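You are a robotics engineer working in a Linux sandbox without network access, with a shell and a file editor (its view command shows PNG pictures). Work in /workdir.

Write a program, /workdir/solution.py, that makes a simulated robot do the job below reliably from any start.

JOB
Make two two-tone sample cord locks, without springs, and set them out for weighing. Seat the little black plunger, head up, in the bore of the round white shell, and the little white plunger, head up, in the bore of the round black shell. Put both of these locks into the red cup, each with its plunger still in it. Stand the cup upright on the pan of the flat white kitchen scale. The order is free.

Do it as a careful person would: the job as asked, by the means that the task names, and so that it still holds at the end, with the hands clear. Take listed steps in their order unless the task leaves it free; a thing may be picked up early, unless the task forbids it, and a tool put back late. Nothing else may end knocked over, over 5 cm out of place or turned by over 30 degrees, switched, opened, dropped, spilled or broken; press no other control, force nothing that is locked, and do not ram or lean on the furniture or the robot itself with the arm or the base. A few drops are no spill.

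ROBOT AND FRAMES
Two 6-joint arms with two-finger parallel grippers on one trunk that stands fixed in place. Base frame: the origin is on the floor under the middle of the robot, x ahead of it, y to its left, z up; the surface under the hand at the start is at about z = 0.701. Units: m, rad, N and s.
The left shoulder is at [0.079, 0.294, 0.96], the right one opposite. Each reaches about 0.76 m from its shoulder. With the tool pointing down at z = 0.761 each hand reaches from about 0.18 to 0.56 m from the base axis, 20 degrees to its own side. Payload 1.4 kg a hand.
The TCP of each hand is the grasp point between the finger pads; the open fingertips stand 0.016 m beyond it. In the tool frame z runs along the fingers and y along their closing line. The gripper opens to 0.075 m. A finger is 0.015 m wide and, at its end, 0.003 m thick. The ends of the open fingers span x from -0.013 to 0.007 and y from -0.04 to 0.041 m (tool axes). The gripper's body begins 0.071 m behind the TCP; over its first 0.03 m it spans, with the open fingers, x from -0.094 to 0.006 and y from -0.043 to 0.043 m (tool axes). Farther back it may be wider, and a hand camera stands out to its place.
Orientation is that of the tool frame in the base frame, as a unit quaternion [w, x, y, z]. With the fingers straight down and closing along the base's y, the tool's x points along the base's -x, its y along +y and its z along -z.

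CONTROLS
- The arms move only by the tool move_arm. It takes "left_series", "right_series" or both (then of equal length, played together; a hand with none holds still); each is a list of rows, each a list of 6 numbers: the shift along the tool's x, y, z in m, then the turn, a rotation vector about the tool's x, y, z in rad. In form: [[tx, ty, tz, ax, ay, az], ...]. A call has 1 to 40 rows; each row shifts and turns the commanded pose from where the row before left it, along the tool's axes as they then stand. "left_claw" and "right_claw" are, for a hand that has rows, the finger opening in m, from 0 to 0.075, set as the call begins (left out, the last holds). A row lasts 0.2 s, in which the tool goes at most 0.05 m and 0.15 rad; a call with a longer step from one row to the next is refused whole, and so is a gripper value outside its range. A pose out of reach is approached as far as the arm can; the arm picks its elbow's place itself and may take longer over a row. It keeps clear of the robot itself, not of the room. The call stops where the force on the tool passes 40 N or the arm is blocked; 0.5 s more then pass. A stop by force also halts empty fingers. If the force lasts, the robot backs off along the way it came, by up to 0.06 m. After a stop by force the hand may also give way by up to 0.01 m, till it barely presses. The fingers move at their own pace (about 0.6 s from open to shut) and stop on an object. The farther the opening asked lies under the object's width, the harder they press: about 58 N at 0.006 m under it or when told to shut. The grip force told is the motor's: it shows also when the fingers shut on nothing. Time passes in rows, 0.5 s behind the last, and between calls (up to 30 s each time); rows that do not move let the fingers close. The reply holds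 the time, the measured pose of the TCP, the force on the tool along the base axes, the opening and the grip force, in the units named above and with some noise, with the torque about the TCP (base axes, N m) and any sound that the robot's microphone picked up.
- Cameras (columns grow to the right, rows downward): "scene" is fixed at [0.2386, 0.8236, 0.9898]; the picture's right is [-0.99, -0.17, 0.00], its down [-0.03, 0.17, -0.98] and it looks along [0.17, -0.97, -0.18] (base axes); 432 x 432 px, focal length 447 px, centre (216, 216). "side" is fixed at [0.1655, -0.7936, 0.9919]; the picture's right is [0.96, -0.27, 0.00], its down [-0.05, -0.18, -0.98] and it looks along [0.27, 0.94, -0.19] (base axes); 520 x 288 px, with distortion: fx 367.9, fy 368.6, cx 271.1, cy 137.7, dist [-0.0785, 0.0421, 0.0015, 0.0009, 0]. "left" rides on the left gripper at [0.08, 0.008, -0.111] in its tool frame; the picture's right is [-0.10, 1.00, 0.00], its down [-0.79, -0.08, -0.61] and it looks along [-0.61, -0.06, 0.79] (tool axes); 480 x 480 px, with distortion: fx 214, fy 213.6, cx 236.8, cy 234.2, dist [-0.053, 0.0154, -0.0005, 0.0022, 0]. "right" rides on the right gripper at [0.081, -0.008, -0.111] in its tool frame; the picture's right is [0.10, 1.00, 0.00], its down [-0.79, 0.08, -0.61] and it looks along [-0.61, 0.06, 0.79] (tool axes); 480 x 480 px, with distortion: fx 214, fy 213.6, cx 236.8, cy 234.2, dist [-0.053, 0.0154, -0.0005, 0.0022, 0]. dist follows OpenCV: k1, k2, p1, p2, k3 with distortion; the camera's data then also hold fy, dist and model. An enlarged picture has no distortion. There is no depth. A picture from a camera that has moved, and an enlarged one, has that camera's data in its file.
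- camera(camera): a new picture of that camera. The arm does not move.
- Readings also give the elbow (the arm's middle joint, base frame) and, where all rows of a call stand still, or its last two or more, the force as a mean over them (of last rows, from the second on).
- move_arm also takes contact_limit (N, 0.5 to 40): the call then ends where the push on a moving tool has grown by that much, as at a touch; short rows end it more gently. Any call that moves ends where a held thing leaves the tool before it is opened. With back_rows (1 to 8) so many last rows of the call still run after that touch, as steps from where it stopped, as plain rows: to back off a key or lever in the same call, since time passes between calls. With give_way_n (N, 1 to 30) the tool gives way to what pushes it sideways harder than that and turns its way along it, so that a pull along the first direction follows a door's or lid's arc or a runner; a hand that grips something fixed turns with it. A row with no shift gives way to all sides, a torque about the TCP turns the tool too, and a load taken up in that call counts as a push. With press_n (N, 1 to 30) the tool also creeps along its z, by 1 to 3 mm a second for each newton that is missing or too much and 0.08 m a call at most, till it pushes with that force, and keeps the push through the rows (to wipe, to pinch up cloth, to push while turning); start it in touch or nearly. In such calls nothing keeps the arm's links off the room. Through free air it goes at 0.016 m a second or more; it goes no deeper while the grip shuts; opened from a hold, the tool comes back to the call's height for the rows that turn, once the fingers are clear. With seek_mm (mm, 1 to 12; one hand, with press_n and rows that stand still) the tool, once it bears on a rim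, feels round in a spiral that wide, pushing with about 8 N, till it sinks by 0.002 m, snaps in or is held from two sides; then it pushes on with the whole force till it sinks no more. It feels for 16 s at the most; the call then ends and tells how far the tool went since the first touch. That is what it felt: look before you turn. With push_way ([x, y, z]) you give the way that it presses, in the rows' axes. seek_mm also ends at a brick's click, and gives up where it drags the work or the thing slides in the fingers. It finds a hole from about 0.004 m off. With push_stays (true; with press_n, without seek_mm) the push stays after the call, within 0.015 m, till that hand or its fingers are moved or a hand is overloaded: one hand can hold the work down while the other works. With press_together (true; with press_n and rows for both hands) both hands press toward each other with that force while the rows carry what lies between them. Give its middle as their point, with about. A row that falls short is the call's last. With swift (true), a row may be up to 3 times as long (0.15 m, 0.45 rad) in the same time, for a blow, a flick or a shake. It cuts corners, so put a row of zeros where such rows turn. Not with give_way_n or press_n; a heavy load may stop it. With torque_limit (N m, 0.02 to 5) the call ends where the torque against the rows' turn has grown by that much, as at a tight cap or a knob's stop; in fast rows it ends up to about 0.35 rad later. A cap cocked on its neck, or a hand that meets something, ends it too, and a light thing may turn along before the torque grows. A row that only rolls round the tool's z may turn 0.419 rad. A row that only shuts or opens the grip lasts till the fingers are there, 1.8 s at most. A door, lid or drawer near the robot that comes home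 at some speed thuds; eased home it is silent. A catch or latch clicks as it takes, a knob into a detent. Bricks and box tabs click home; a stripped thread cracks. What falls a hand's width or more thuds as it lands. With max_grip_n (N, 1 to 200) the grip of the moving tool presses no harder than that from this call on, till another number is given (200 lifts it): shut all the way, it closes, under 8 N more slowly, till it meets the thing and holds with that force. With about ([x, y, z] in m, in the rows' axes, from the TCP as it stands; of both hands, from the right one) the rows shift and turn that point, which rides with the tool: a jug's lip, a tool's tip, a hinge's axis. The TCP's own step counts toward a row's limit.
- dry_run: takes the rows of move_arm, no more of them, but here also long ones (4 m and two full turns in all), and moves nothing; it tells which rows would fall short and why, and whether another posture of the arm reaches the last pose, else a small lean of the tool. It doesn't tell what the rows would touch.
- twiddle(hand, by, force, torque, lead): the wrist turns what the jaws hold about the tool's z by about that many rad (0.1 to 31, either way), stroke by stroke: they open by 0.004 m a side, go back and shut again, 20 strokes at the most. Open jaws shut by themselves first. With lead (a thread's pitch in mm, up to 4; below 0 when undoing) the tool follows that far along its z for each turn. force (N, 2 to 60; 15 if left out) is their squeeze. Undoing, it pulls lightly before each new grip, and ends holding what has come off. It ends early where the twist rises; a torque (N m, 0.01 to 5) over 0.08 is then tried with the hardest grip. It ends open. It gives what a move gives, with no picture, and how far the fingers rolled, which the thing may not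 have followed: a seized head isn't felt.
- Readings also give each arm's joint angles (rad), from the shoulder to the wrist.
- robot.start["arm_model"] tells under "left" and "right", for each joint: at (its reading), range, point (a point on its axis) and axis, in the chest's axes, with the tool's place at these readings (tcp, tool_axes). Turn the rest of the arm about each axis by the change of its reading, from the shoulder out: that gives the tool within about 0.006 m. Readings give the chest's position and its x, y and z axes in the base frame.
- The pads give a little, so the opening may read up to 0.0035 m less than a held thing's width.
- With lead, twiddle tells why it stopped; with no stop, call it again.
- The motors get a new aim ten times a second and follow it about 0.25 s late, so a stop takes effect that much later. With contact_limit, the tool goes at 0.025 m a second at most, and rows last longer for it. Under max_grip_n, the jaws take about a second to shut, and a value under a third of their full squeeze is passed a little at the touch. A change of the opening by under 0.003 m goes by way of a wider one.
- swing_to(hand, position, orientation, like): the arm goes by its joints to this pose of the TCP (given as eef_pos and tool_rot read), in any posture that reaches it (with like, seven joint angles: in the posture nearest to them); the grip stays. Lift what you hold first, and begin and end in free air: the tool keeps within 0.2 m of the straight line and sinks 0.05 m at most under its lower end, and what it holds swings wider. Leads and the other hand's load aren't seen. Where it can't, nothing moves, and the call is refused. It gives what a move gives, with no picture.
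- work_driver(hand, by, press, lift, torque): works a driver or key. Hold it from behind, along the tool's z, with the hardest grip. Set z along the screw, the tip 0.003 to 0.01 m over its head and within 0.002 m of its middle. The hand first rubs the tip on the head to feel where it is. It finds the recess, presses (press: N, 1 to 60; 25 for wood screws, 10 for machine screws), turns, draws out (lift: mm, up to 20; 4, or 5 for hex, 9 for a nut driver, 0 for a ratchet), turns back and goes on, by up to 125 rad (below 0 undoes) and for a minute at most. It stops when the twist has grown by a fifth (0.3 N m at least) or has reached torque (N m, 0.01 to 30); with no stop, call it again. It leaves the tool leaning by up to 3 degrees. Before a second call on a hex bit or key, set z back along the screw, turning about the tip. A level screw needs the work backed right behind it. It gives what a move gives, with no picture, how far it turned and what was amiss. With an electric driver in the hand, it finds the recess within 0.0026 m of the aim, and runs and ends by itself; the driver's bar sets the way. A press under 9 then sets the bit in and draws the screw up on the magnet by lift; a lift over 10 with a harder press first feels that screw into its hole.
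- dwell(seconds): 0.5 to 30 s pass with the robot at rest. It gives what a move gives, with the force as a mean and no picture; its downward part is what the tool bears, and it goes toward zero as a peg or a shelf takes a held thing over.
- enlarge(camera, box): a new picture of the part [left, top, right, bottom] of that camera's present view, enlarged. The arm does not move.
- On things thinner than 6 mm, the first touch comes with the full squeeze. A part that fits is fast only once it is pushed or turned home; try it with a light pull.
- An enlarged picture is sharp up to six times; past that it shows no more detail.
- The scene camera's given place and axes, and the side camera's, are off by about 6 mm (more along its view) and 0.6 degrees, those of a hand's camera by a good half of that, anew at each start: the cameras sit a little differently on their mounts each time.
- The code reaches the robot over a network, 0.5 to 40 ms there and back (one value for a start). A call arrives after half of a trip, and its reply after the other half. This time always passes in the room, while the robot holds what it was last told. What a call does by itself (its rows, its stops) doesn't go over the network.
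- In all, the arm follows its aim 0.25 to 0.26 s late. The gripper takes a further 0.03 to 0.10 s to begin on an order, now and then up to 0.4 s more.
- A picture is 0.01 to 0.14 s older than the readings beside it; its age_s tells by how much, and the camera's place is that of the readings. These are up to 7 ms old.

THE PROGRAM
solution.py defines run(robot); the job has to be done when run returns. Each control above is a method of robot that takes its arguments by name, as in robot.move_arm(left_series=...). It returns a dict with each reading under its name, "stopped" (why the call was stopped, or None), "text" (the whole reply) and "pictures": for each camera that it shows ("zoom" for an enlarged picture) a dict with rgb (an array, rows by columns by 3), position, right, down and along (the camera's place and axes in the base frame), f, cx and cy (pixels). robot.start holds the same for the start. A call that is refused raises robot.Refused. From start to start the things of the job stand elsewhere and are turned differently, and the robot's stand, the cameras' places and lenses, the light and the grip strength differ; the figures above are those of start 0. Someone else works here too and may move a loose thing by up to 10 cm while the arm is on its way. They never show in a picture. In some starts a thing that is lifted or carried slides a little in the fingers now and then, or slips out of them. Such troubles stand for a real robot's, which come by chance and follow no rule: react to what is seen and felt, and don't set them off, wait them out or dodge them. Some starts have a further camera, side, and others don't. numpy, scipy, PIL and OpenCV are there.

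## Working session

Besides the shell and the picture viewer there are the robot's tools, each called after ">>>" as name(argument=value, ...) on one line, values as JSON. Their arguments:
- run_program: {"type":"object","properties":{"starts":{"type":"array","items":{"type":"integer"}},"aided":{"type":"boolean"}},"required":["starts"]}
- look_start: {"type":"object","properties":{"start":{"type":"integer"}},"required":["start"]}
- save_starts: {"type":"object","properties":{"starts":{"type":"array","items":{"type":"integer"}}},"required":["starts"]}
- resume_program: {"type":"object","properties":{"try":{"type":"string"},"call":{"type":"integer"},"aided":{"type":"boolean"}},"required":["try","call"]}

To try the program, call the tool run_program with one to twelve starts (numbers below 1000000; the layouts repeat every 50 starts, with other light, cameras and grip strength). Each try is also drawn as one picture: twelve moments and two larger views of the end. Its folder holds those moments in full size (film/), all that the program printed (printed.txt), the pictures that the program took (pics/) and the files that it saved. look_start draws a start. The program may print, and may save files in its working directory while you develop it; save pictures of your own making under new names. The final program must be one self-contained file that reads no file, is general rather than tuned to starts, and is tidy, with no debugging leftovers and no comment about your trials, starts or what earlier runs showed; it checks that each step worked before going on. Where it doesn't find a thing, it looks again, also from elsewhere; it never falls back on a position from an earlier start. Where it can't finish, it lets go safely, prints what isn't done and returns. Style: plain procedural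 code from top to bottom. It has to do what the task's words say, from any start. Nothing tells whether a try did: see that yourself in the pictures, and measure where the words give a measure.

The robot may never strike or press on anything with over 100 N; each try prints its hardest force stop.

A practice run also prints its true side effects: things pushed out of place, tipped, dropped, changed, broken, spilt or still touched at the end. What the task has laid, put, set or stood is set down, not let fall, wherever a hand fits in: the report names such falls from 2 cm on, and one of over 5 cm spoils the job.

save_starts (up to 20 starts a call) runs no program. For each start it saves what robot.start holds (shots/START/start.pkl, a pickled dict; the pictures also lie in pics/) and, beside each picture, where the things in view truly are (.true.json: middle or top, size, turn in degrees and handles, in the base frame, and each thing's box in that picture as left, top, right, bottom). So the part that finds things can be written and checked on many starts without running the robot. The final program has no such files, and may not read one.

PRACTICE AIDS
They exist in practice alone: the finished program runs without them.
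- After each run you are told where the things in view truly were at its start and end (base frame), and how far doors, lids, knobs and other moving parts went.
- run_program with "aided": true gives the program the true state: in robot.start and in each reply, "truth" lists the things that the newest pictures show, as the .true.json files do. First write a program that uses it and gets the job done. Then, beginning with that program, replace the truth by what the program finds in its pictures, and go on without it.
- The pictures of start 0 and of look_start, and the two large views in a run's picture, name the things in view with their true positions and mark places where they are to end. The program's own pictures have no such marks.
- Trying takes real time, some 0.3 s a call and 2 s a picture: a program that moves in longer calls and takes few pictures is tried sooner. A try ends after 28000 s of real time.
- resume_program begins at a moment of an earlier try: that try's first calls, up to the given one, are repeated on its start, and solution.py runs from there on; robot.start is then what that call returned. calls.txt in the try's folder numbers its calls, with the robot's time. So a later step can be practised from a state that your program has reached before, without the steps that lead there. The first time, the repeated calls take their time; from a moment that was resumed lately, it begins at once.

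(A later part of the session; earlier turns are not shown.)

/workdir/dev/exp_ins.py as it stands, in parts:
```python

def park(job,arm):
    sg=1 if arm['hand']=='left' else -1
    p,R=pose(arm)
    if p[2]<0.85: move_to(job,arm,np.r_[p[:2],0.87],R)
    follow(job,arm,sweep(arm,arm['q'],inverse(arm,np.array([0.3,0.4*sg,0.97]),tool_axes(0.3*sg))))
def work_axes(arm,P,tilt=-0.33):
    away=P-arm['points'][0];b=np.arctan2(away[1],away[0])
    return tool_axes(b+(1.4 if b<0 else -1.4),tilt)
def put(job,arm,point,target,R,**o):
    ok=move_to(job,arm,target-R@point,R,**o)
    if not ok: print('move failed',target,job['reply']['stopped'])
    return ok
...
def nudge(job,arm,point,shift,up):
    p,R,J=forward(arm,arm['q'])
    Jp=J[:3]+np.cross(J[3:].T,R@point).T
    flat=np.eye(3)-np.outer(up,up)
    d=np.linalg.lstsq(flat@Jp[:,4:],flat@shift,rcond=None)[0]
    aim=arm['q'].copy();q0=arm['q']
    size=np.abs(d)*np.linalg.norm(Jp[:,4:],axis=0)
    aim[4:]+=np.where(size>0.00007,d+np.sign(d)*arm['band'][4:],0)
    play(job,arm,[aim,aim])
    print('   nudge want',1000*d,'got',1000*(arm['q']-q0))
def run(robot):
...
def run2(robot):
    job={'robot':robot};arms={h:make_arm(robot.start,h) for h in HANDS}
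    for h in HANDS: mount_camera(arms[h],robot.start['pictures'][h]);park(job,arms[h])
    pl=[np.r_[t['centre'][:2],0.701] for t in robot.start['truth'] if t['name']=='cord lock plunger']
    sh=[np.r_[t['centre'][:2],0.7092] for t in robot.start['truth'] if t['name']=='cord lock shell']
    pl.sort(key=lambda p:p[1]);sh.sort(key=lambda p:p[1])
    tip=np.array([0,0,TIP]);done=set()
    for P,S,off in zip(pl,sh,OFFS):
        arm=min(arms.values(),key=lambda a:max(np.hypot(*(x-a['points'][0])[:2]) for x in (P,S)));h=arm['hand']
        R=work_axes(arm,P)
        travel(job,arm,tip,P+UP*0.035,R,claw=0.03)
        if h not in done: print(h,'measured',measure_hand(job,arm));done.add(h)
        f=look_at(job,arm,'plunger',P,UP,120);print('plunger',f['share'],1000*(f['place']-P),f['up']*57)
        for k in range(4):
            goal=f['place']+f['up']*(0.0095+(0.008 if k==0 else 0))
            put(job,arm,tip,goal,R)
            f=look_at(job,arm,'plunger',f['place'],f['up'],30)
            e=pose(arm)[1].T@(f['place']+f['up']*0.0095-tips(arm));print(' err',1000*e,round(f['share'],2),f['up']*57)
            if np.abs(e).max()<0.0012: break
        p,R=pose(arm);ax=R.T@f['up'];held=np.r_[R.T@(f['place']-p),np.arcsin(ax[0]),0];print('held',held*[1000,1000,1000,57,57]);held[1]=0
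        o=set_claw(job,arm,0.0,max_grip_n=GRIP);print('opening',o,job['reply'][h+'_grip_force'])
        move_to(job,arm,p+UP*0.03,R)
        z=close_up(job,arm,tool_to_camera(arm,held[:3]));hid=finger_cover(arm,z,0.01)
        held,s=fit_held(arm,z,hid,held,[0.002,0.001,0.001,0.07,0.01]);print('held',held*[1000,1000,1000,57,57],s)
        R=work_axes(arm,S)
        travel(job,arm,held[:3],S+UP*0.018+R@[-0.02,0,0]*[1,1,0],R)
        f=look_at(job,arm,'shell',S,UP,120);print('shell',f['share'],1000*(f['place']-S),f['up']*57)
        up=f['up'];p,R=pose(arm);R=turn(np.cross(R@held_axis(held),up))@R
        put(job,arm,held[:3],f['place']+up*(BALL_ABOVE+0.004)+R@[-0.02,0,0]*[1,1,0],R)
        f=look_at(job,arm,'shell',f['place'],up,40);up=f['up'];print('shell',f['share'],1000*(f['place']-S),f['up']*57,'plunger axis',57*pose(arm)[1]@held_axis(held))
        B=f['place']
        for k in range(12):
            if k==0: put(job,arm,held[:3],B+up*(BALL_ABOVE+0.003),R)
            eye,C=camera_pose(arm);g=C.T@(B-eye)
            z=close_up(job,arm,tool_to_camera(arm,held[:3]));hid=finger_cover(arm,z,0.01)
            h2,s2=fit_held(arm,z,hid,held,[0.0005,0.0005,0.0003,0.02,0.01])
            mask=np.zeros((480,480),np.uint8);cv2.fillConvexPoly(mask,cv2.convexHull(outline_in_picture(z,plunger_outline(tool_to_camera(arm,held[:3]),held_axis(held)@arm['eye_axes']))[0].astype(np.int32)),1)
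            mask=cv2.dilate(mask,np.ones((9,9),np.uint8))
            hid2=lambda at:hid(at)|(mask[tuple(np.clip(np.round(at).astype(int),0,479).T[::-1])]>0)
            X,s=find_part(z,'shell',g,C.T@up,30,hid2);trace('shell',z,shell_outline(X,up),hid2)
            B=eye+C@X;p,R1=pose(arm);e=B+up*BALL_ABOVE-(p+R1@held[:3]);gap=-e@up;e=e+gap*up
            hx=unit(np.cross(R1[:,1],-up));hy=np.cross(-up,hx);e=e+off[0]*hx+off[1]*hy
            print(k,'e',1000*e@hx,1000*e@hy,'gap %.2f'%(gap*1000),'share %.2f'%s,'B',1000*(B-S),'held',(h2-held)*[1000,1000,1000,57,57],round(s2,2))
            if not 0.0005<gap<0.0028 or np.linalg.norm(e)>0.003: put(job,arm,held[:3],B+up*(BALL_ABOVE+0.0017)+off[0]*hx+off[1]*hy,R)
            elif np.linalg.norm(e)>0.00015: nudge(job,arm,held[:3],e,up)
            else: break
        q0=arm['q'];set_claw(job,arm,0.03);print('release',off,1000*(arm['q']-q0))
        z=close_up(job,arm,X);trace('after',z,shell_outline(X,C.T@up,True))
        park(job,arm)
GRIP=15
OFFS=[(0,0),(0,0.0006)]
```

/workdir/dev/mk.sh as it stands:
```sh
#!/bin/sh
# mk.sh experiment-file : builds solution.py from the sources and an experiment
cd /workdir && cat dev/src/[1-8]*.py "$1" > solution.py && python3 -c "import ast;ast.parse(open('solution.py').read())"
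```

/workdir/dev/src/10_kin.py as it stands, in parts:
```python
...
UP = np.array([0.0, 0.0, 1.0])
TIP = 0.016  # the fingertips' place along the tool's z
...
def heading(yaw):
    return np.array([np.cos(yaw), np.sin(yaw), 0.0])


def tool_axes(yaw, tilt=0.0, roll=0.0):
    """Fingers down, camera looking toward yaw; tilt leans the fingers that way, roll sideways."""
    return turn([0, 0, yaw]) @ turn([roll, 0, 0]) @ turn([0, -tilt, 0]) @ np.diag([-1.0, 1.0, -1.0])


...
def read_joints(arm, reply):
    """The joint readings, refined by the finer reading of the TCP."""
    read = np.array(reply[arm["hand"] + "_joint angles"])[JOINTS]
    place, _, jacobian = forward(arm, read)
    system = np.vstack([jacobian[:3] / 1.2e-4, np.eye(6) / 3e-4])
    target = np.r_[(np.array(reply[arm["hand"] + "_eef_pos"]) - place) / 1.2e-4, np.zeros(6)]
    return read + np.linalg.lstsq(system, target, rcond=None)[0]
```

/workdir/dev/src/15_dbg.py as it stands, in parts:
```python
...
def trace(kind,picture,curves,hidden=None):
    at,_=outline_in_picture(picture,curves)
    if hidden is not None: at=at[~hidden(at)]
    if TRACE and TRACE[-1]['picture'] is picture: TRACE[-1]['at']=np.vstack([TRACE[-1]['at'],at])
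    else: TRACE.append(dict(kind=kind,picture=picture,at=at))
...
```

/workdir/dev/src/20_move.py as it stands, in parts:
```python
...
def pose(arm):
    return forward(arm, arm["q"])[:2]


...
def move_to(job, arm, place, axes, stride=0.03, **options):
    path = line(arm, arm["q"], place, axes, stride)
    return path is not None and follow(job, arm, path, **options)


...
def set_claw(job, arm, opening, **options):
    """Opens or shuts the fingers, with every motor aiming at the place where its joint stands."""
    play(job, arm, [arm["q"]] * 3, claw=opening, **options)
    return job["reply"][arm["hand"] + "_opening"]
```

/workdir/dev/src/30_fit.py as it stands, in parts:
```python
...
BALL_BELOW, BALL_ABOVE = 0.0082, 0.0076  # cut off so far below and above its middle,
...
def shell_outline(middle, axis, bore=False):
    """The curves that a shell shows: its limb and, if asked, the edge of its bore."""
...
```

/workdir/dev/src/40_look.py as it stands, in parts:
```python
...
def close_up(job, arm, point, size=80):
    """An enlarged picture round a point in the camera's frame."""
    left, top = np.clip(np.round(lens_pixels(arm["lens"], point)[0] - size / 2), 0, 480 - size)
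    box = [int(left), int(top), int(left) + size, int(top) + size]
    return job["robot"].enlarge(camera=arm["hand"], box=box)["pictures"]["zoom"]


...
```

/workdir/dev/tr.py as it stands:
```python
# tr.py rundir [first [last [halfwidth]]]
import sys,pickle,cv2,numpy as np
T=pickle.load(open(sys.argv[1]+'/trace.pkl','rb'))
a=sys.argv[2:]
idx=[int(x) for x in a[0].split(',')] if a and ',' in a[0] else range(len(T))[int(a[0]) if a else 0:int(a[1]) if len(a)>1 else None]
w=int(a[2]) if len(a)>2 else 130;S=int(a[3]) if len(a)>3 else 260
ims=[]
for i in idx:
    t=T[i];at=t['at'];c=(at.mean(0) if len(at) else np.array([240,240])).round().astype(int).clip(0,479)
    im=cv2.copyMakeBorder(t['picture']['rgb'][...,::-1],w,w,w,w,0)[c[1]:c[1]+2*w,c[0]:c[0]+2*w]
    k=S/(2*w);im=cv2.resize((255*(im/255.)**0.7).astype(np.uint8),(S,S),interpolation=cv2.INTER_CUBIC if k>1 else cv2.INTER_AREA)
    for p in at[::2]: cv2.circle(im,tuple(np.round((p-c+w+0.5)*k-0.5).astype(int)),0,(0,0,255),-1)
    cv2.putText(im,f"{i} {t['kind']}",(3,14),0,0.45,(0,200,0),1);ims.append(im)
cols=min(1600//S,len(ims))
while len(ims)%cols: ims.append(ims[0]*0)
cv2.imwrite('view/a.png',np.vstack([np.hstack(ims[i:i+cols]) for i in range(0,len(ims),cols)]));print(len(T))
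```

>>> run_program(starts=[1], aided=true)

```text
start 1: the program ran to its end; ended at 68 s after 98 calls; force stops 1, the hardest at 40 N; side effects: none; picture: runs/013_start1/film.png
truly, at the start (base frame, m): cord lock plunger middle [0.341, -0.04, 0.709], turned -123.0 degrees; shell bore top [0.316, 0.046, 0.702], turned -124.0 degrees; cord lock plunger middle [0.261, -0.028, 0.709], turned -68.0 degrees; shell bore top [0.368, 0.05, 0.702], turned -14.0 degrees; cord lock shell middle [0.368, 0.05, 0.709], turned -14.0 degrees; red cup for rejects middle [0.51, 0.09, 0.734], turned -90.0 degrees; cord lock shell middle [0.316, 0.046, 0.709], turned -124.0 degrees; kitchen scale pan top [0.708, 0.06, 0.719], turned -90.0 degrees; captive push button middle [0.509, 0.251, 0.724], slid to -0.0 (shut 0.0, open 0.003); cord lock middle [0.508, 0.229, 0.718], turned 20.0 degrees; cord lock middle [0.509, 0.251, 0.717], turned -157.0 degrees; cord lock middle [0.513, 0.276, 0.718], turned 151.0 degrees; captive push button middle [0.51, 0.283, 0.717], slid to -0.0 (shut 0.0, open 0.003); cord lock middle [0.523, 0.209, 0.718], turned -3.0 degrees; captive push button middle [0.522, 0.217, 0.716], slid to -0.0 (shut 0.0, open 0.003); cord lock middle [0.532, 0.274, 0.718], turned 180.0 degrees
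truly, at the end (base frame, m): cord lock plunger middle [0.29, 0.034, 0.706], turned 89.0 degrees; shell bore top [0.316, 0.046, 0.702], turned -125.0 degrees; cord lock plunger middle [0.368, 0.05, 0.716], turned -48.0 degrees; shell bore top [0.368, 0.05, 0.702], turned -15.0 degrees; cord lock shell middle [0.368, 0.05, 0.709], turned -15.0 degrees; red cup for rejects middle [0.535, 0.056, 0.736], turned -91.0 degrees; cord lock shell middle [0.316, 0.046, 0.709], turned -125.0 degrees; kitchen scale pan top [0.708, 0.06, 0.719], turned -90.0 degrees; captive push button middle [0.51, 0.283, 0.717], slid to -0.0 (shut 0.0, open 0.003); cord lock middle [0.513, 0.276, 0.718], turned 151.0 degrees; cord lock middle [0.527, 0.298, 0.718], turned -66.0 degrees; captive push button middle [0.509, 0.251, 0.724], slid to -0.0 (shut 0.0, open 0.003); cord lock middle [0.509, 0.251, 0.717], turned -157.0 degrees; captive push button middle [0.53, 0.281, 0.716], slid to -0.0 (shut 0.0, open 0.003); cord lock middle [0.532, 0.274, 0.718], turned 180.0 degrees; cord lock middle [0.508, 0.229, 0.718], turned 20.0 degrees
truly, parts that move: captive push button slides from 0 (shut) to 3 (open) mm: -0 at the start, -0 to -0 on the way, -0 at the end; kitchen scale tare button slides from 0 (shut) to 2 (open) mm: -0 at the start, -0 to -0 on the way, -0 at the end
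.3  22.22 -1.43] 0.7333333333333333
shell 0.8283441162109375 [-1.65 -4.02 -1.04] [-0.09 -1.63 56.98]
shell 0.8220758056640625 [-0.86 -3.83 -1.4 ] [-0.18 -1.49 56.98] plunger axis [-1.1  -1.35 56.97]
0 e 7.610979380561808 3.590361836695482 gap 9.87 share 0.68 B [-2.42 -6.17 -2.59] held [ 0.07  0.01 -0.03 -0.28 -1.2 ] 0.93
move failed [0.37 0.04 0.72] stopped in row 1 (left hand): the force on the tool passed its limit at 40 N (the readings are from after the stop); the commanded pose is now the measured one
1 e -3.024318761906837 -3.1898228083485938 gap -4.76 share 0.96 B [-5.31 -5.98  0.94] held [-0.02 -0.09  0.04  0.8   0.07] 0.85
2 e -2.780620354825227 -3.1788672516753538 gap 0.26 share 1.00 B [-2.18 -6.03 -0.3 ] held [-0.02 -0.09  0.04  0.83  0.07] 0.87
3 e -1.558653960612806 -0.6510824144403735 gap 3.22 share 0.97 B [-1.47 -4.11 -0.88] held [ 0.12 -0.04 -0.05 -0.63 -1.35] 0.92
4 e 0.22189132521774635 1.796212517880996 gap 0.66 share 0.81 B [-1.25 -3.99  0.35] held [ 0.1  -0.06 -0.02 -0.42 -0.91] 0.98
   nudge want [ -1.73 -45.84] got [  3.67  -0.82  -0.65  -0.17  -2.07 -41.96]
5 e 0.2660172313900652 0.6682052736615791 gap 0.91 share 0.81 B [-2.27 -5.14  0.63] held [ 0.1  -0.09 -0.01 -0.41 -0.86] 0.98
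   nudge want [ -1.96 -19.72] got [ -4.16   0.5    0.37   1.08  -1.82 -21.04]
6 e 0.02612469899084913 -0.3574998919443036 gap 0.55 share 0.84 B [-1.51 -3.9   0.94] held [ 0.1  -0.11 -0.02 -0.4  -0.74] 0.98
   nudge want [-0.15  8.2 ] got [ 1.91 -0.31 -0.26 -1.08 -0.04  9.02]
7 e 0.27216495371684085 0.43068746224810395 gap 0.49 share 0.82 B [-2.06 -4.51  1.12] held [ 0.1  -0.12 -0.02 -0.39 -0.78] 0.98
8 e -0.5586704992931145 0.8687025676471188 gap 1.20 share 0.84 B [-1.34 -4.04  0.98] held [ 0.1  -0.11 -0.01 -0.44 -0.73] 0.95
   nudge want [  3.8  -13.64] got [  2.41   0.09   6.85  -0.17   5.87 -11.95]
9 e -0.6817526831412842 -2.658508954902506 gap 1.60 share 0.94 B [-1.93 -4.93 -1.09] held [ 0.13 -0.15 -0.05 -0.66 -0.45] 0.82
   nudge want [ 5.05 72.75] got [ 0.2  -0.75 -1.37 -1.96  2.74 72.02]
10 e -0.13366655633876584 1.2911828725629173 gap 0.74 share 0.88 B [-1.77 -4.73 -0.09] held [ 0.1  -0.13 -0.01 -0.39 -0.75] 0.97
   nudge want [  0.77 -29.38] got [  1.38   0.    -6.87   0.11   2.23 -32.04]
11 e 0.9540196849221981 2.0061566967326945 gap 1.99 share 0.78 B [-1.77 -5.12 -0.53] held [ 0.1  -0.13 -0.01 -0.38 -0.83] 0.98
   nudge want [ -6.72 -59.42] got [  0.19   0.19  -0.19  -2.25  -7.02 -56.95]
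release (0, 0.0006) [-0.16  0.02 -0.3   3.72  0.07  0.04]
```

```bash
cd /workdir && head -42 runs/013_start1/printed.txt | cut -c1-150; python3 dev/tr.py runs/013_start1 0 24
```

```text
right measured True
plunger 0.8283742938125342 [-1.76  2.35 -1.97] [ 0.87 -0.94 56.99]
 err [-0.51  0.32  5.99] 0.84 [ 0.79 -1.03 56.99]
 err [-1.94 -0.09 -0.52] 0.81 [ 0.8  -0.99 56.99]
 err [-1.29 -0.41 -1.52] 0.79 [ 0.73 -0.93 56.99]
 err [ 0.46  0.81 -1.17] 0.8 [ 0.66 -0.98 56.99]
held [-2.44  0.88 23.87 17.72  0.  ]
opening 0.0084 36.7
held [-2.07 -0.06 24.11 18.09  1.06] 0.8955223880597015
shell 0.7022222222222222 [-1.66  3.83  5.73] [ 2.84 -0.91 56.92]
shell 0.68 [-2.23  3.15  5.83] [ 3.07 -0.82 56.91] plunger axis [ 3.15 -0.56 56.91]
0 e 2.189574931400564 0.177240390073233 gap 1.71 share 0.76 B [-3.42  4.85  4.91] held [ 0.09 -0.01  0.03 -0.32  0.13] 0.87
   nudge want [-14.31 -21.86] got [ -1.98   0.32   3.88  -6.33 -16.94 -24.13]
1 e -0.2520913035471581 -0.5650470537444339 gap 2.18 share 0.85 B [-2.97  3.98  4.89] held [ 0.09 -0.06  0.02 -0.31  0.28] 0.88
   nudge want [  1.67 -10.32] got [-0.14 -0.39 -0.84 -0.6   2.97 -8.89]
2 e 0.304389674201624 -0.7443127058856579 gap 1.83 share 0.86 B [-2.95  3.62  5.24] held [ 0.08 -0.06  0.03 -0.3   0.26] 0.87
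   nudge want [ -2.04 -21.66] got [  1.52   0.21  -0.81   3.07  -1.79 -21.04]
3 e -0.13661379551531613 0.7654743200577041 gap 3.35 share 0.91 B [-3.44  4.35  4.04] held [ 0.1  -0.    0.03 -0.34  0.06] 0.87
4 e 1.7448902448191748 -2.3425792854469227 gap 2.30 share 0.78 B [-4.41  5.    6.87] held [ 0.07 -0.07  0.02 -0.25  0.32] 0.88
   nudge want [-11.39 -76.27] got [ -2.28  -1.79   5.2   -1.92 -10.86 -75.03]
5 e -0.33346444435276756 0.5490229402221161 gap 4.89 share 0.96 B [-3.77  4.1   4.85] held [ 0.09 -0.02  0.03 -0.33  0.13] 0.9
6 e 1.810563609703361 -2.2920423780039303 gap 1.58 share 0.79 B [-4.44  4.87  5.89] held [ 0.09 -0.07  0.02 -0.29  0.31] 0.9
   nudge want [-11.82 -75.85] got [ -1.39  -1.16  -3.85   5.71 -11.01 -72.94]
7 e 0.4009579306814921 -0.545347440269551 gap 4.60 share 0.90 B [-4.18  4.36  5.16] held [ 0.08 -0.05  0.03 -0.29  0.27] 0.91
8 e 1.2248352388519441 -1.5890263522879784 gap 0.33 share 0.80 B [-4.43  4.48  6.44] held [ 0.08 -0.05  0.04 -0.31  0.25] 0.89
9 e -1.4552856228077073 3.2966966081709703 gap 0.56 share 0.93 B [-3.76  3.92  6.18] held [ 0.06  0.08 -0.   -0.16 -0.2 ] 0.86
10 e 1.149115520607951 -2.2467643599154674 gap 2.34 share 0.80 B [-3.47  3.49  6.58] held [ 0.08 -0.06  0.02 -0.24  0.28] 0.94
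   nudge want [ -7.51 -67.04] got [ -1.91  -0.27   0.15   5.28  -9.1  -66.04]
11 e -0.9028381516223387 1.0426551658858079 gap 4.71 share 0.91 B [-2.65  3.04  5.24] held [ 0.09  0.03  0.04 -0.33 -0.04] 0.85
release (0, 0) [ 0.11 -0.52 -0.24  5.04 -0.16 -2.99]
left measured True
plunger 0.868421052631579 [-0.57 -6.47 -1.76] [-2.18 -0.15 56.96]
 err [-0.35 -1.28  6.78] 0.86 [-2.23 -0.11 56.96]
 err [ 0.69  0.32 -0.17] 0.78 [-2.38 -0.4  56.95]
held [-2.76  0.23 24.68 21.18  0.  ]
opening 0.0084 36.9
held [-1.98  0.7  23.3  22.22 -1.43] 0.7333333333333333
shell 0.8283441162109375 [-1.65 -4.02 -1.04] [-0.09 -1.63 56.98]
shell 0.8220758056640625 [-0.86 -3.83 -1.4 ] [-0.18 -1.49 56.98] plunger axis [-1.1  -1.35 56.97]
0 e 7.610979380561808 3.590361836695482 gap 9.87 share 0.68 B [-2.42 -6.17 -2.59] held [ 0.07  0.01 -0.03 -0.28 -1.2 ] 0.93
move failed [0.37 0.04 0.72] stopped in row 1 (left hand): the force on the tool passed its limit at 40 N (the readings are from after the stop); the 
1 e -3.024318761906837 -3.1898228083485938 gap -4.76 share 0.96 B [-5.31 -5.98  0.94] held [-0.02 -0.09  0.04  0.8   0.07] 0.85
40
```

View /workdir/view/a.png

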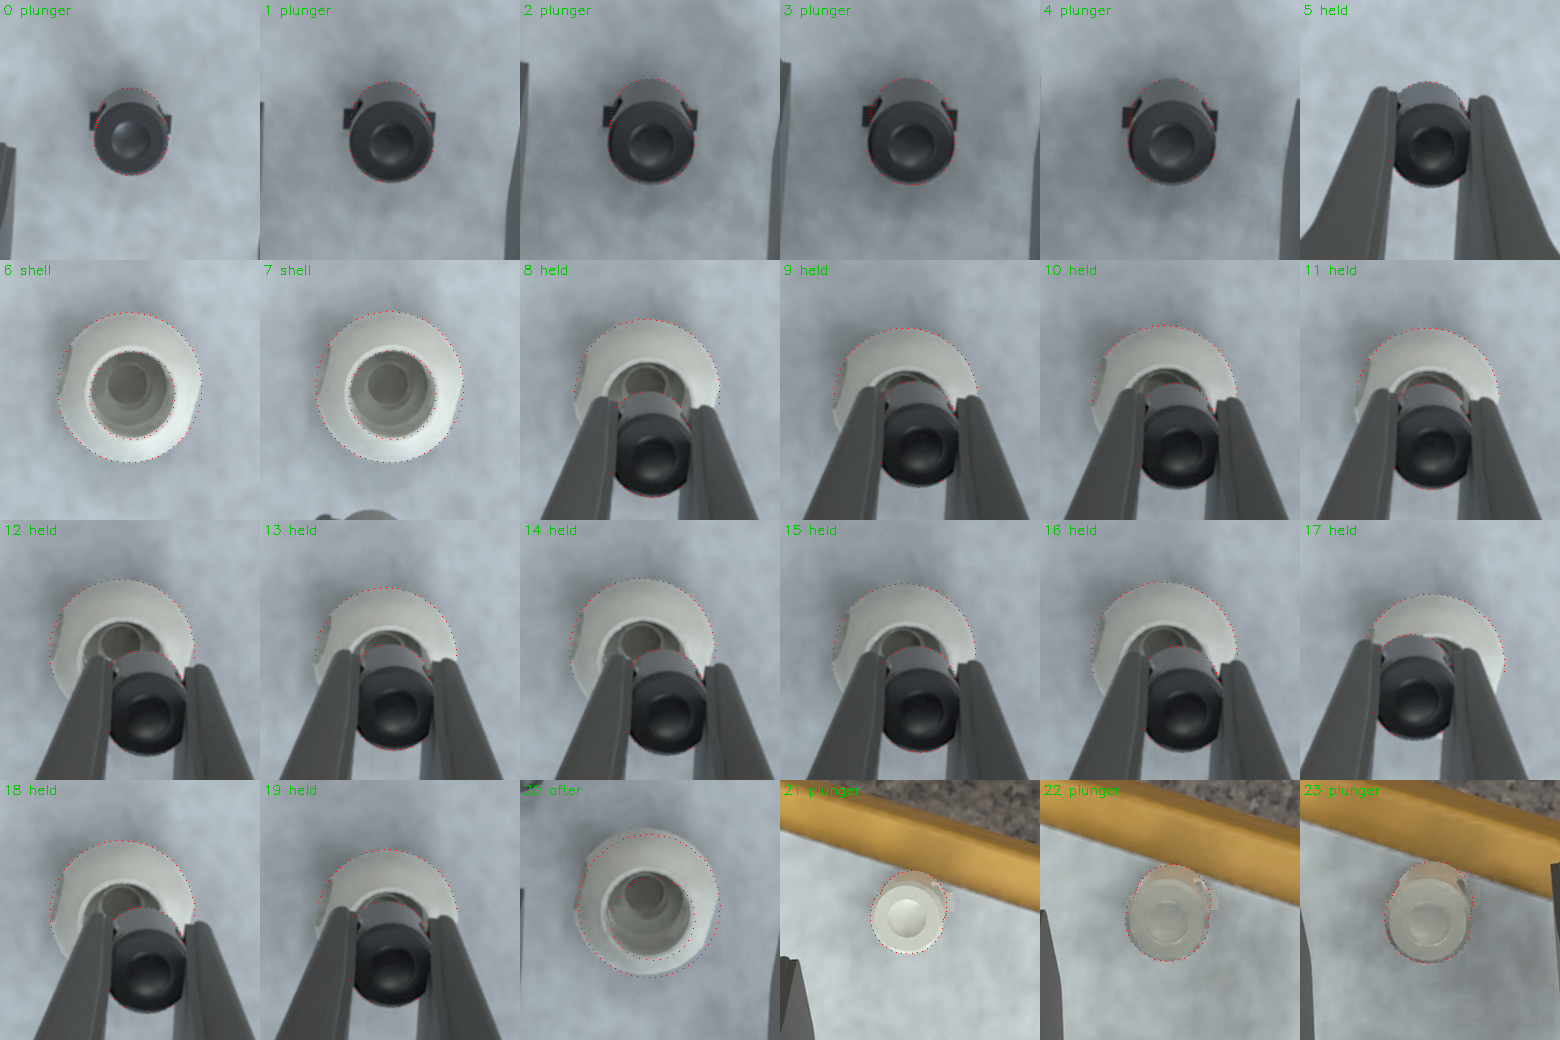

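View /workdir/runs/013_start1/film.png

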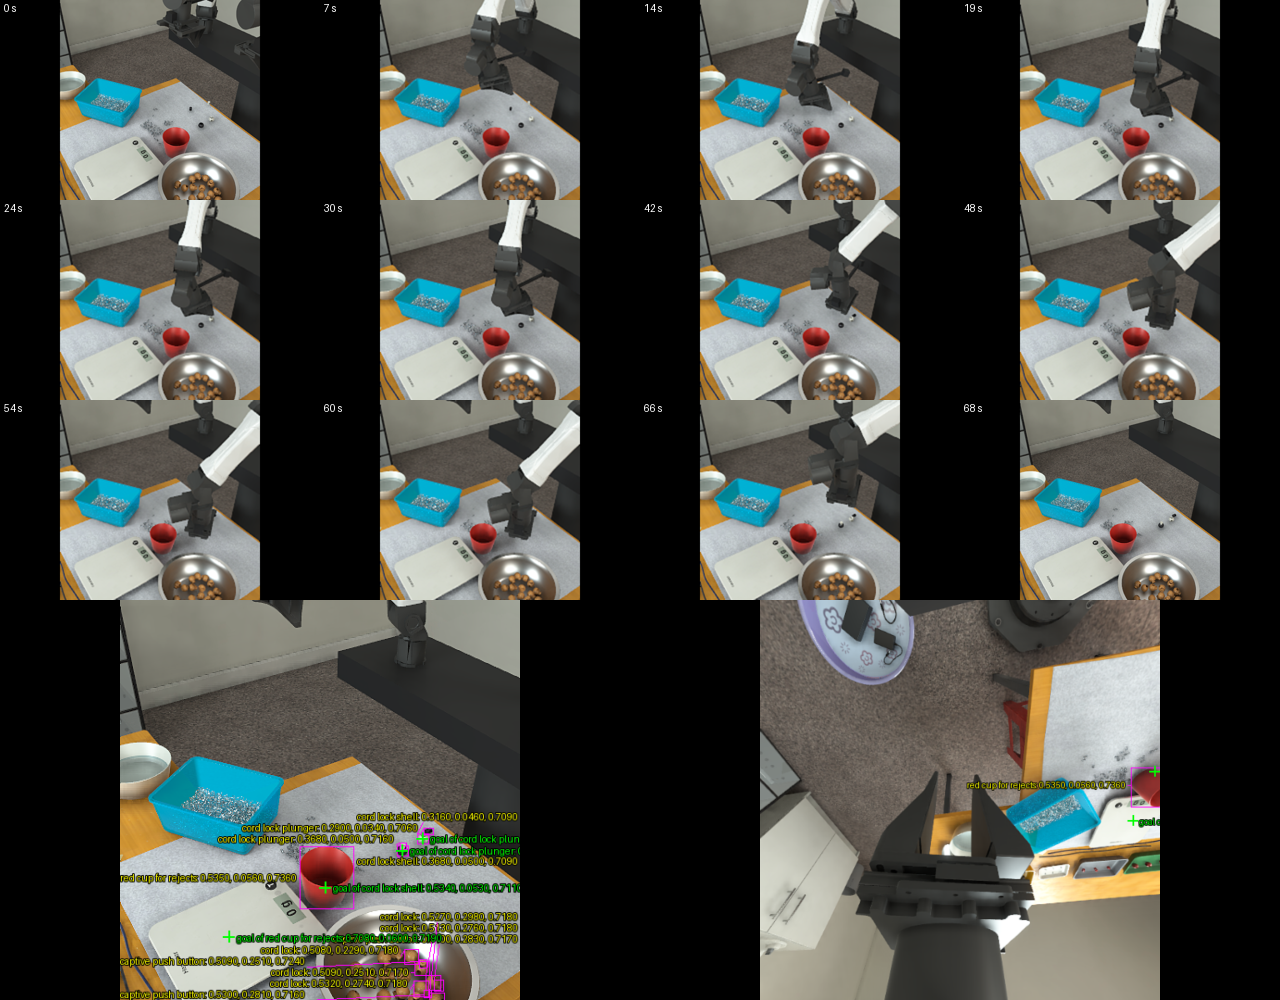

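```bash
cd /workdir && python3 dev/tr.py runs/013_start1 36 40 130 400; ls runs/013_start1/film; python3 - <<'E'
import pickle,numpy as np
np.set_printoptions(linewidth=200,suppress=True,precision=1)
L=pickle.load(open('/workdir/runs/007_start0/log.pkl','rb'))
print(len(L));print([l[0] for l in L])
E
sed -n '/def run/,$p' runs/008_start0/solution.py | head -50
```

```text
40
00_0s.png
01_7s.png
02_14s.png
03_19s.png
04_24s.png
05_30s.png
06_42s.png
07_48s.png
08_54s.png
09_60s.png
10_66s.png
11_68s.png
40
[0, 0, 0, 0, 0, 0, 0, 0, 1, 1, 1, 1, 1, 1, 1, 1, 2, 2, 2, 2, 2, 2, 2, 2, 3, 3, 3, 3, 3, 3, 3, 3, 4, 4, 4, 4, 4, 4, 4, 4]
def run(robot):
    r=robot.start
    r=robot.move_arm(right_series=rows(*pose(r,'right'),np.array([0.3,-0.4,0.98]),down(0)))
    h='left';A=Arm(robot.start,h)
    qc=A.at.copy();p,R=A.fk(qc)
    def show(tag):
        qm=A.joints(r)
        print(tag,1000*(qc-qm),'err',1000*R0.T@(pose(r,'left')[0]-p),r['left_contact_force'])
    def path(pts,tag,**k):
        nonlocal p,R,r,qc
        rs=[]
        for p1,R1,n in pts:
            rs+=rows(p,R,p1,R1,n=n);p,R=p1,R1
        r=robot.move_arm(**{h+'_series':rs},**k);qc=A.ik(p,R,qc);show(tag)
    P0=np.array([0.344,0.056,0.755]);R0=down(-0.72,0.1)
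    path([(P0,R0,15)],'go')
    t=R0[:,1];up=np.array([0,0,1.])
    for i in range(10): path([(P0,R0,3)],'zero')
    for i in range(4): r=robot.dwell(seconds=3);show('dwell')
    for i in range(12): path([(P0+up*0.02+t*0.012,R0,2),(P0+up*0.02+t*0.012,R0,2),(P0,R0,3)],'cycle')
    q=Rot.from_matrix(R0).as_quat();q=[float(a) for a in q[[3,0,1,2]]]
    for i in range(8):
        path([(P0+up*0.02+t*0.012,R0,2)],'  up')
        r=robot.swing_to(hand=h,position=[float(a) for a in P0],orientation=q);p,R=P0,R0;qc=A.ik(p,R,qc);show('swing')
    print(r['text'])
    print(robot.dry_run(left_series=[[0.5,0,0,0,0,0]]))
    for i in range(6):
        path([(P0+up*0.02+t*0.012,R0,2)],'  up')
        path([(P0,R0,3)],'climit',contact_limit=20)
```

View /workdir/view/a.png

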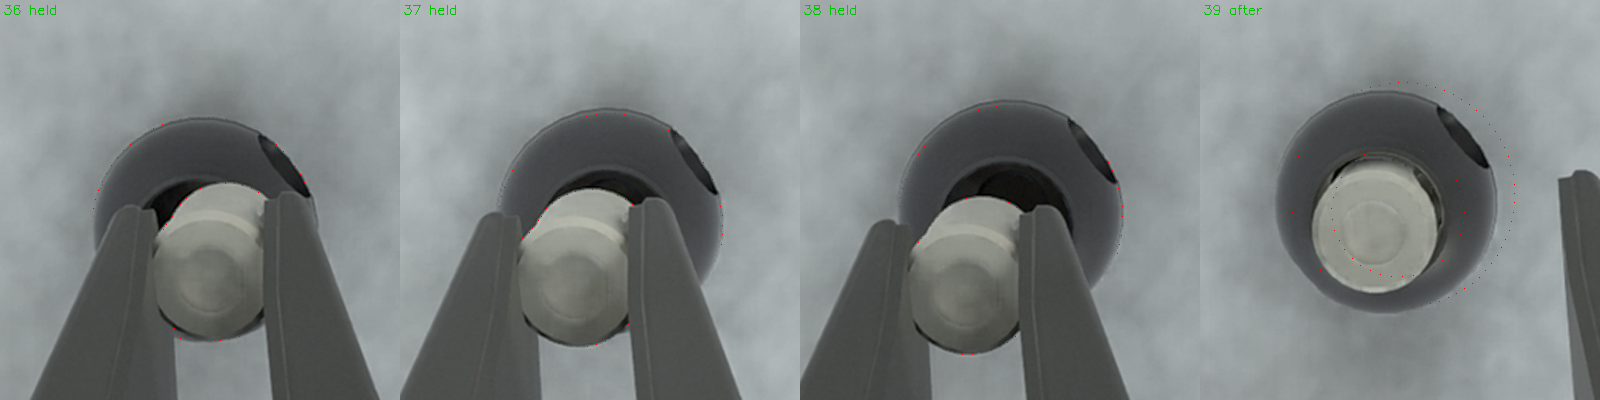

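```bash
cd /workdir && grep -v '  up' runs/008_start0/printed.txt | grep -E '^(go|zero|dwell|cycle|swing|climit)' | sed 's/ \[[^]]*\]$//' | cut -c1-90
```

```text
go [ 1.5 10.6 -5.3 -6.8  0.9 -7.4] err [ 1.4  0.  -2.7]
zero [ 1.5 10.7 -5.5 -5.1  0.9 -7.4] err [ 1.2  0.  -2.8]
zero [ 1.5 10.7 -5.5 -5.1  0.9 -7.4] err [ 1.2  0.  -2.8]
zero [ 1.4 10.7 -5.5 -5.1  0.9 -7.4] err [ 1.1 -0.  -2.8]
zero [ 0.9  9.5 -4.9 -5.   0.7 -7.3] err [ 1.1  0.  -2.8]
zero [ 0.8  9.5 -4.9 -4.9  0.8 -7.3] err [ 1.  -0.1 -2.8]
zero [ 0.8  9.5 -4.9 -4.9  0.8 -7.3] err [ 1.  -0.1 -2.8]
zero [ 0.7  9.5 -4.8 -4.9  0.8 -7.3] err [ 0.9 -0.1 -2.8]
zero [ 0.7  9.5 -4.8 -4.9  0.8 -7.3] err [ 0.9 -0.1 -2.8]
zero [ 0.7  9.5 -4.8 -4.8  0.8 -7.3] err [ 0.9 -0.2 -2.8]
zero [ 0.7  9.  -3.5 -5.3  0.8 -7.3] err [ 0.9 -0.2 -2.8]
dwell [ 0.5  9.  -3.2 -4.9  0.9 -7.4] err [ 0.5 -0.4 -2.7]
dwell [ 0.4  9.  -3.1 -4.9  1.  -7.4] err [ 0.4 -0.5 -2.7]
dwell [ 0.4  9.  -3.  -4.8  1.  -7.4] err [ 0.3 -0.5 -2.6]
dwell [ 0.3  8.9 -3.  -4.7  1.  -7.4] err [ 0.2 -0.5 -2.5]
cycle [ 2.  12.6  2.7 -7.5  0.7  2.7] err [-2.5  0.9 -4.9]
cycle [ 3.6 10.7  3.6 -5.   0.9  4.7] err [-2.6  1.4 -4.1]
cycle [ 2.1  9.1  4.1 -2.8  0.6  2.7] err [-3.2  1.  -3.6]
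cycle [ 5.6 11.2  4.  -4.9  0.8  6.7] err [-3.1  2.3 -4.5]
cycle [ 2.  12.7  7.4 -9.8  0.7  2.7] err [-3.8  0.9 -5.9]
cycle [-1.  16.3  7.  -9.9  0.7 -0.3] err [-4.3 -0.3 -6.9]
cycle [ 2.1 16.2  2.  -7.9  0.6  2.7] err [-2.7  1.  -6. ]
cycle [ 3.5 17.9  1.8 -9.9  0.9  2.6] err [-2.5  1.2 -6.5]
cycle [  2.   18.2   2.2 -11.8   0.7   2.7] err [-2.4  1.  -6.8]
cycle [ 3.3 15.8  1.8 -6.9  1.   4.6] err [-2.7  1.2 -5.7]
cycle [  1.8  18.3  -0.2 -10.1   0.8   2.7] err [-1.6  0.7 -6.6]
cycle [ 5.7 16.7 -1.3 -6.5  0.8  6.7] err [-2.   2.3 -5.7]
swing [ 3.7 12.5  4.3 -6.8  0.8  2.7] err [-3.1  1.5 -5.1]
swing [ 3.9 14.5  5.4 -4.7 -1.3  2.7] err [-4.6  1.9 -5.9]
swing [ 3.2 14.2  5.3 -4.7 -1.   0.6] err [-4.5  1.3 -5.6]
swing [ 5.2 16.   9.1 -4.7 -1.   2.6] err [-6.4  2.1 -6.7]
swing [ 5.2 12.7  9.2 -4.9 -1.   2.6] err [-5.6  2.1 -6. ]
swing [ 2.  12.3  8.9 -3.  -1.3  0.7] err [-5.8  1.2 -5.6]
swing [ 5.1 14.4  5.5 -1.5 -0.9  4.6] err [-5.5  2.2 -5.6]
swing [ 5.5 16.4  3.8  1.8 -1.1  4.6] err [-5.6  2.5 -6.2]
climit [ 0.9 14.1  0.4 -4.5  0.7  0.7] err [-2.6  0.4 -4.8]
climit [ 3.5 11.2  4.1 -7.8  0.9  2.6] err [-2.5  1.2 -4.6]
climit [ 7.1 14.2  3.8 -8.1  1.1  6.6] err [-2.8  2.6 -5.6]
climit [ 5.6 14.7  0.4 -2.8  0.8  6.7] err [-3.   2.3 -5.2]
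climit [ 3.6 14.6 -1.3 -2.5 -1.2  4.7] err [-2.5  1.8 -4.8]
climit [ 5.5 18.5 -2.7 -6.8  0.9  6.6] err [-1.6  2.2 -6.2]
```

```bash
cd /workdir && python3 - <<'E'
s=open('dev/exp_ins.py').read()
s=s.replace("""    return tool_axes(b+(1.4 if b<0 else -1.4),tilt)""","""    def clear(y): return min(np.linalg.norm(P[:2]+0.11*heading(y)[:2]-CUP[:2])-0.05,(P[0]+0.11*np.cos(y)-0.16)*1.5,0.1)+0.01*np.cos(y)
    return tool_axes(max((b+1.4,b-1.4,b+0.9,b-0.9),key=lambda y:clear(y)+0.02*abs(y-b)),tilt)""")
s=s.replace("    tip=np.array([0,0,TIP]);done=set()","    tip=np.array([0,0,TIP]);done=set();global CUP\n    CUP=np.array([t for t in robot.start['truth'] if 'cup' in t['name']][0]['centre'])")
s=s.replace("for P,S,off in zip(pl,sh,OFFS):","for P,S,(mode,*off) in zip(pl,sh,OFFS[round(pl[0][1]*1000)]):\n        off=np.array(off)*1e-3")
s=s.replace("    print('   nudge","    log('   nudge")
for w in ("print('plunger'","print(' err'","print('held'","print('opening'","print('shell'","print(k,'e'","print(h,'measured'"):
    s=s.replace(w,'log'+w[5:])
s=s.replace("for k in range(12):","for k in range(20):")
s=s.replace("if not 0.0005<gap<0.0028 or np.linalg.norm(e)>0.003: put(job,arm,held[:3],B+up*(BALL_ABOVE+0.0017)+off[0]*hx+off[1]*hy,R)\n            elif np.linalg.norm(e)>0.00015:",
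 "if k==19: break\n            if not 0.0003<gap<0.003 or np.linalg.norm(e)>0.005: put(job,arm,held[:3],B+up*(BALL_ABOVE+0.002)+off[0]*hx+off[1]*hy,pose(arm)[1])\n            elif np.linalg.norm(e)>0.0003:")
s=s.replace("        q0=arm['q'];set_claw(job,arm,0.03);print('release',off,1000*(arm['q']-q0))\n","""        print(mode,'k',k,'offset',1000*(off-[e@hx,e@hy]),'gap %.1f'%(gap*1000))
        p,R=pose(arm)
        if mode=='push':
            move_to(job,arm,p-up*(gap+0.004),R,stride=0.002);print(' moved',1000*np.array([hx,hy,up])@(pose(arm)[0]-p),job['reply']['stopped'])
        if mode=='seek':
            r=robot.move_arm(**{h+'_series':[[0]*6]*3},press_n=5,seek_mm=3,push_way=[float(x) for x in -R.T@up]);job['reply']=r
            arm['q']=read_joints(arm,r);arm['aim']=arm['q'];print(' moved',1000*np.array([hx,hy,up])@(pose(arm)[0]-p),r['stopped'],[l for l in r['text'].split('\\n') if ':' not in l[:25]])
        if mode!='drop':
            z=close_up(job,arm,X);trace(mode,z,shell_outline(X,C.T@up,True));state(robot,h,S)
        set_claw(job,arm,0.03)
""")
s=s.replace("        park(job,arm)\nGRIP","""        state(robot,h,S)
        p,R=pose(arm);move_to(job,arm,p+UP*0.02,R);set_claw(job,arm,0.004)
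        put(job,arm,tip,B+up*0.02,R);put(job,arm,tip,B+up*(BALL_ABOVE+0.001),R,stride=0.003);p,R=pose(arm);move_to(job,arm,p+UP*0.02,R,claw=0.03);state(robot,h,S)
        park(job,arm)
def state(robot,h,S):
    T=robot.camera(camera=h)['truth']
    print('  ',[(t['name'][10:],np.round(1000*(np.array(t['centre'])-S)).astype(int).tolist(),t['tilt']) for t in T if t['name'] in('cord lock plunger','cord lock shell') and np.linalg.norm(t['centre']-S)<0.035])
def log(*a): print(*a,file=open('log.txt','a'))
GRIP""")
s=s.replace("OFFS=[(0,0),(0,0.0006)]","OFFS={-134:[('drop',0,0),('drop',0,1.0)],-68:[('push',0,0),('push',0,1.2)],-77:[('seek',0,1.5),('seek',1.5,0)],-115:[('drop',0.6,0),('push',1.2,0)]}")
open('dev/exp_ins.py','w').write(s)
E
dev/mk.sh dev/exp_ins.py
```

```text
(no output)
```

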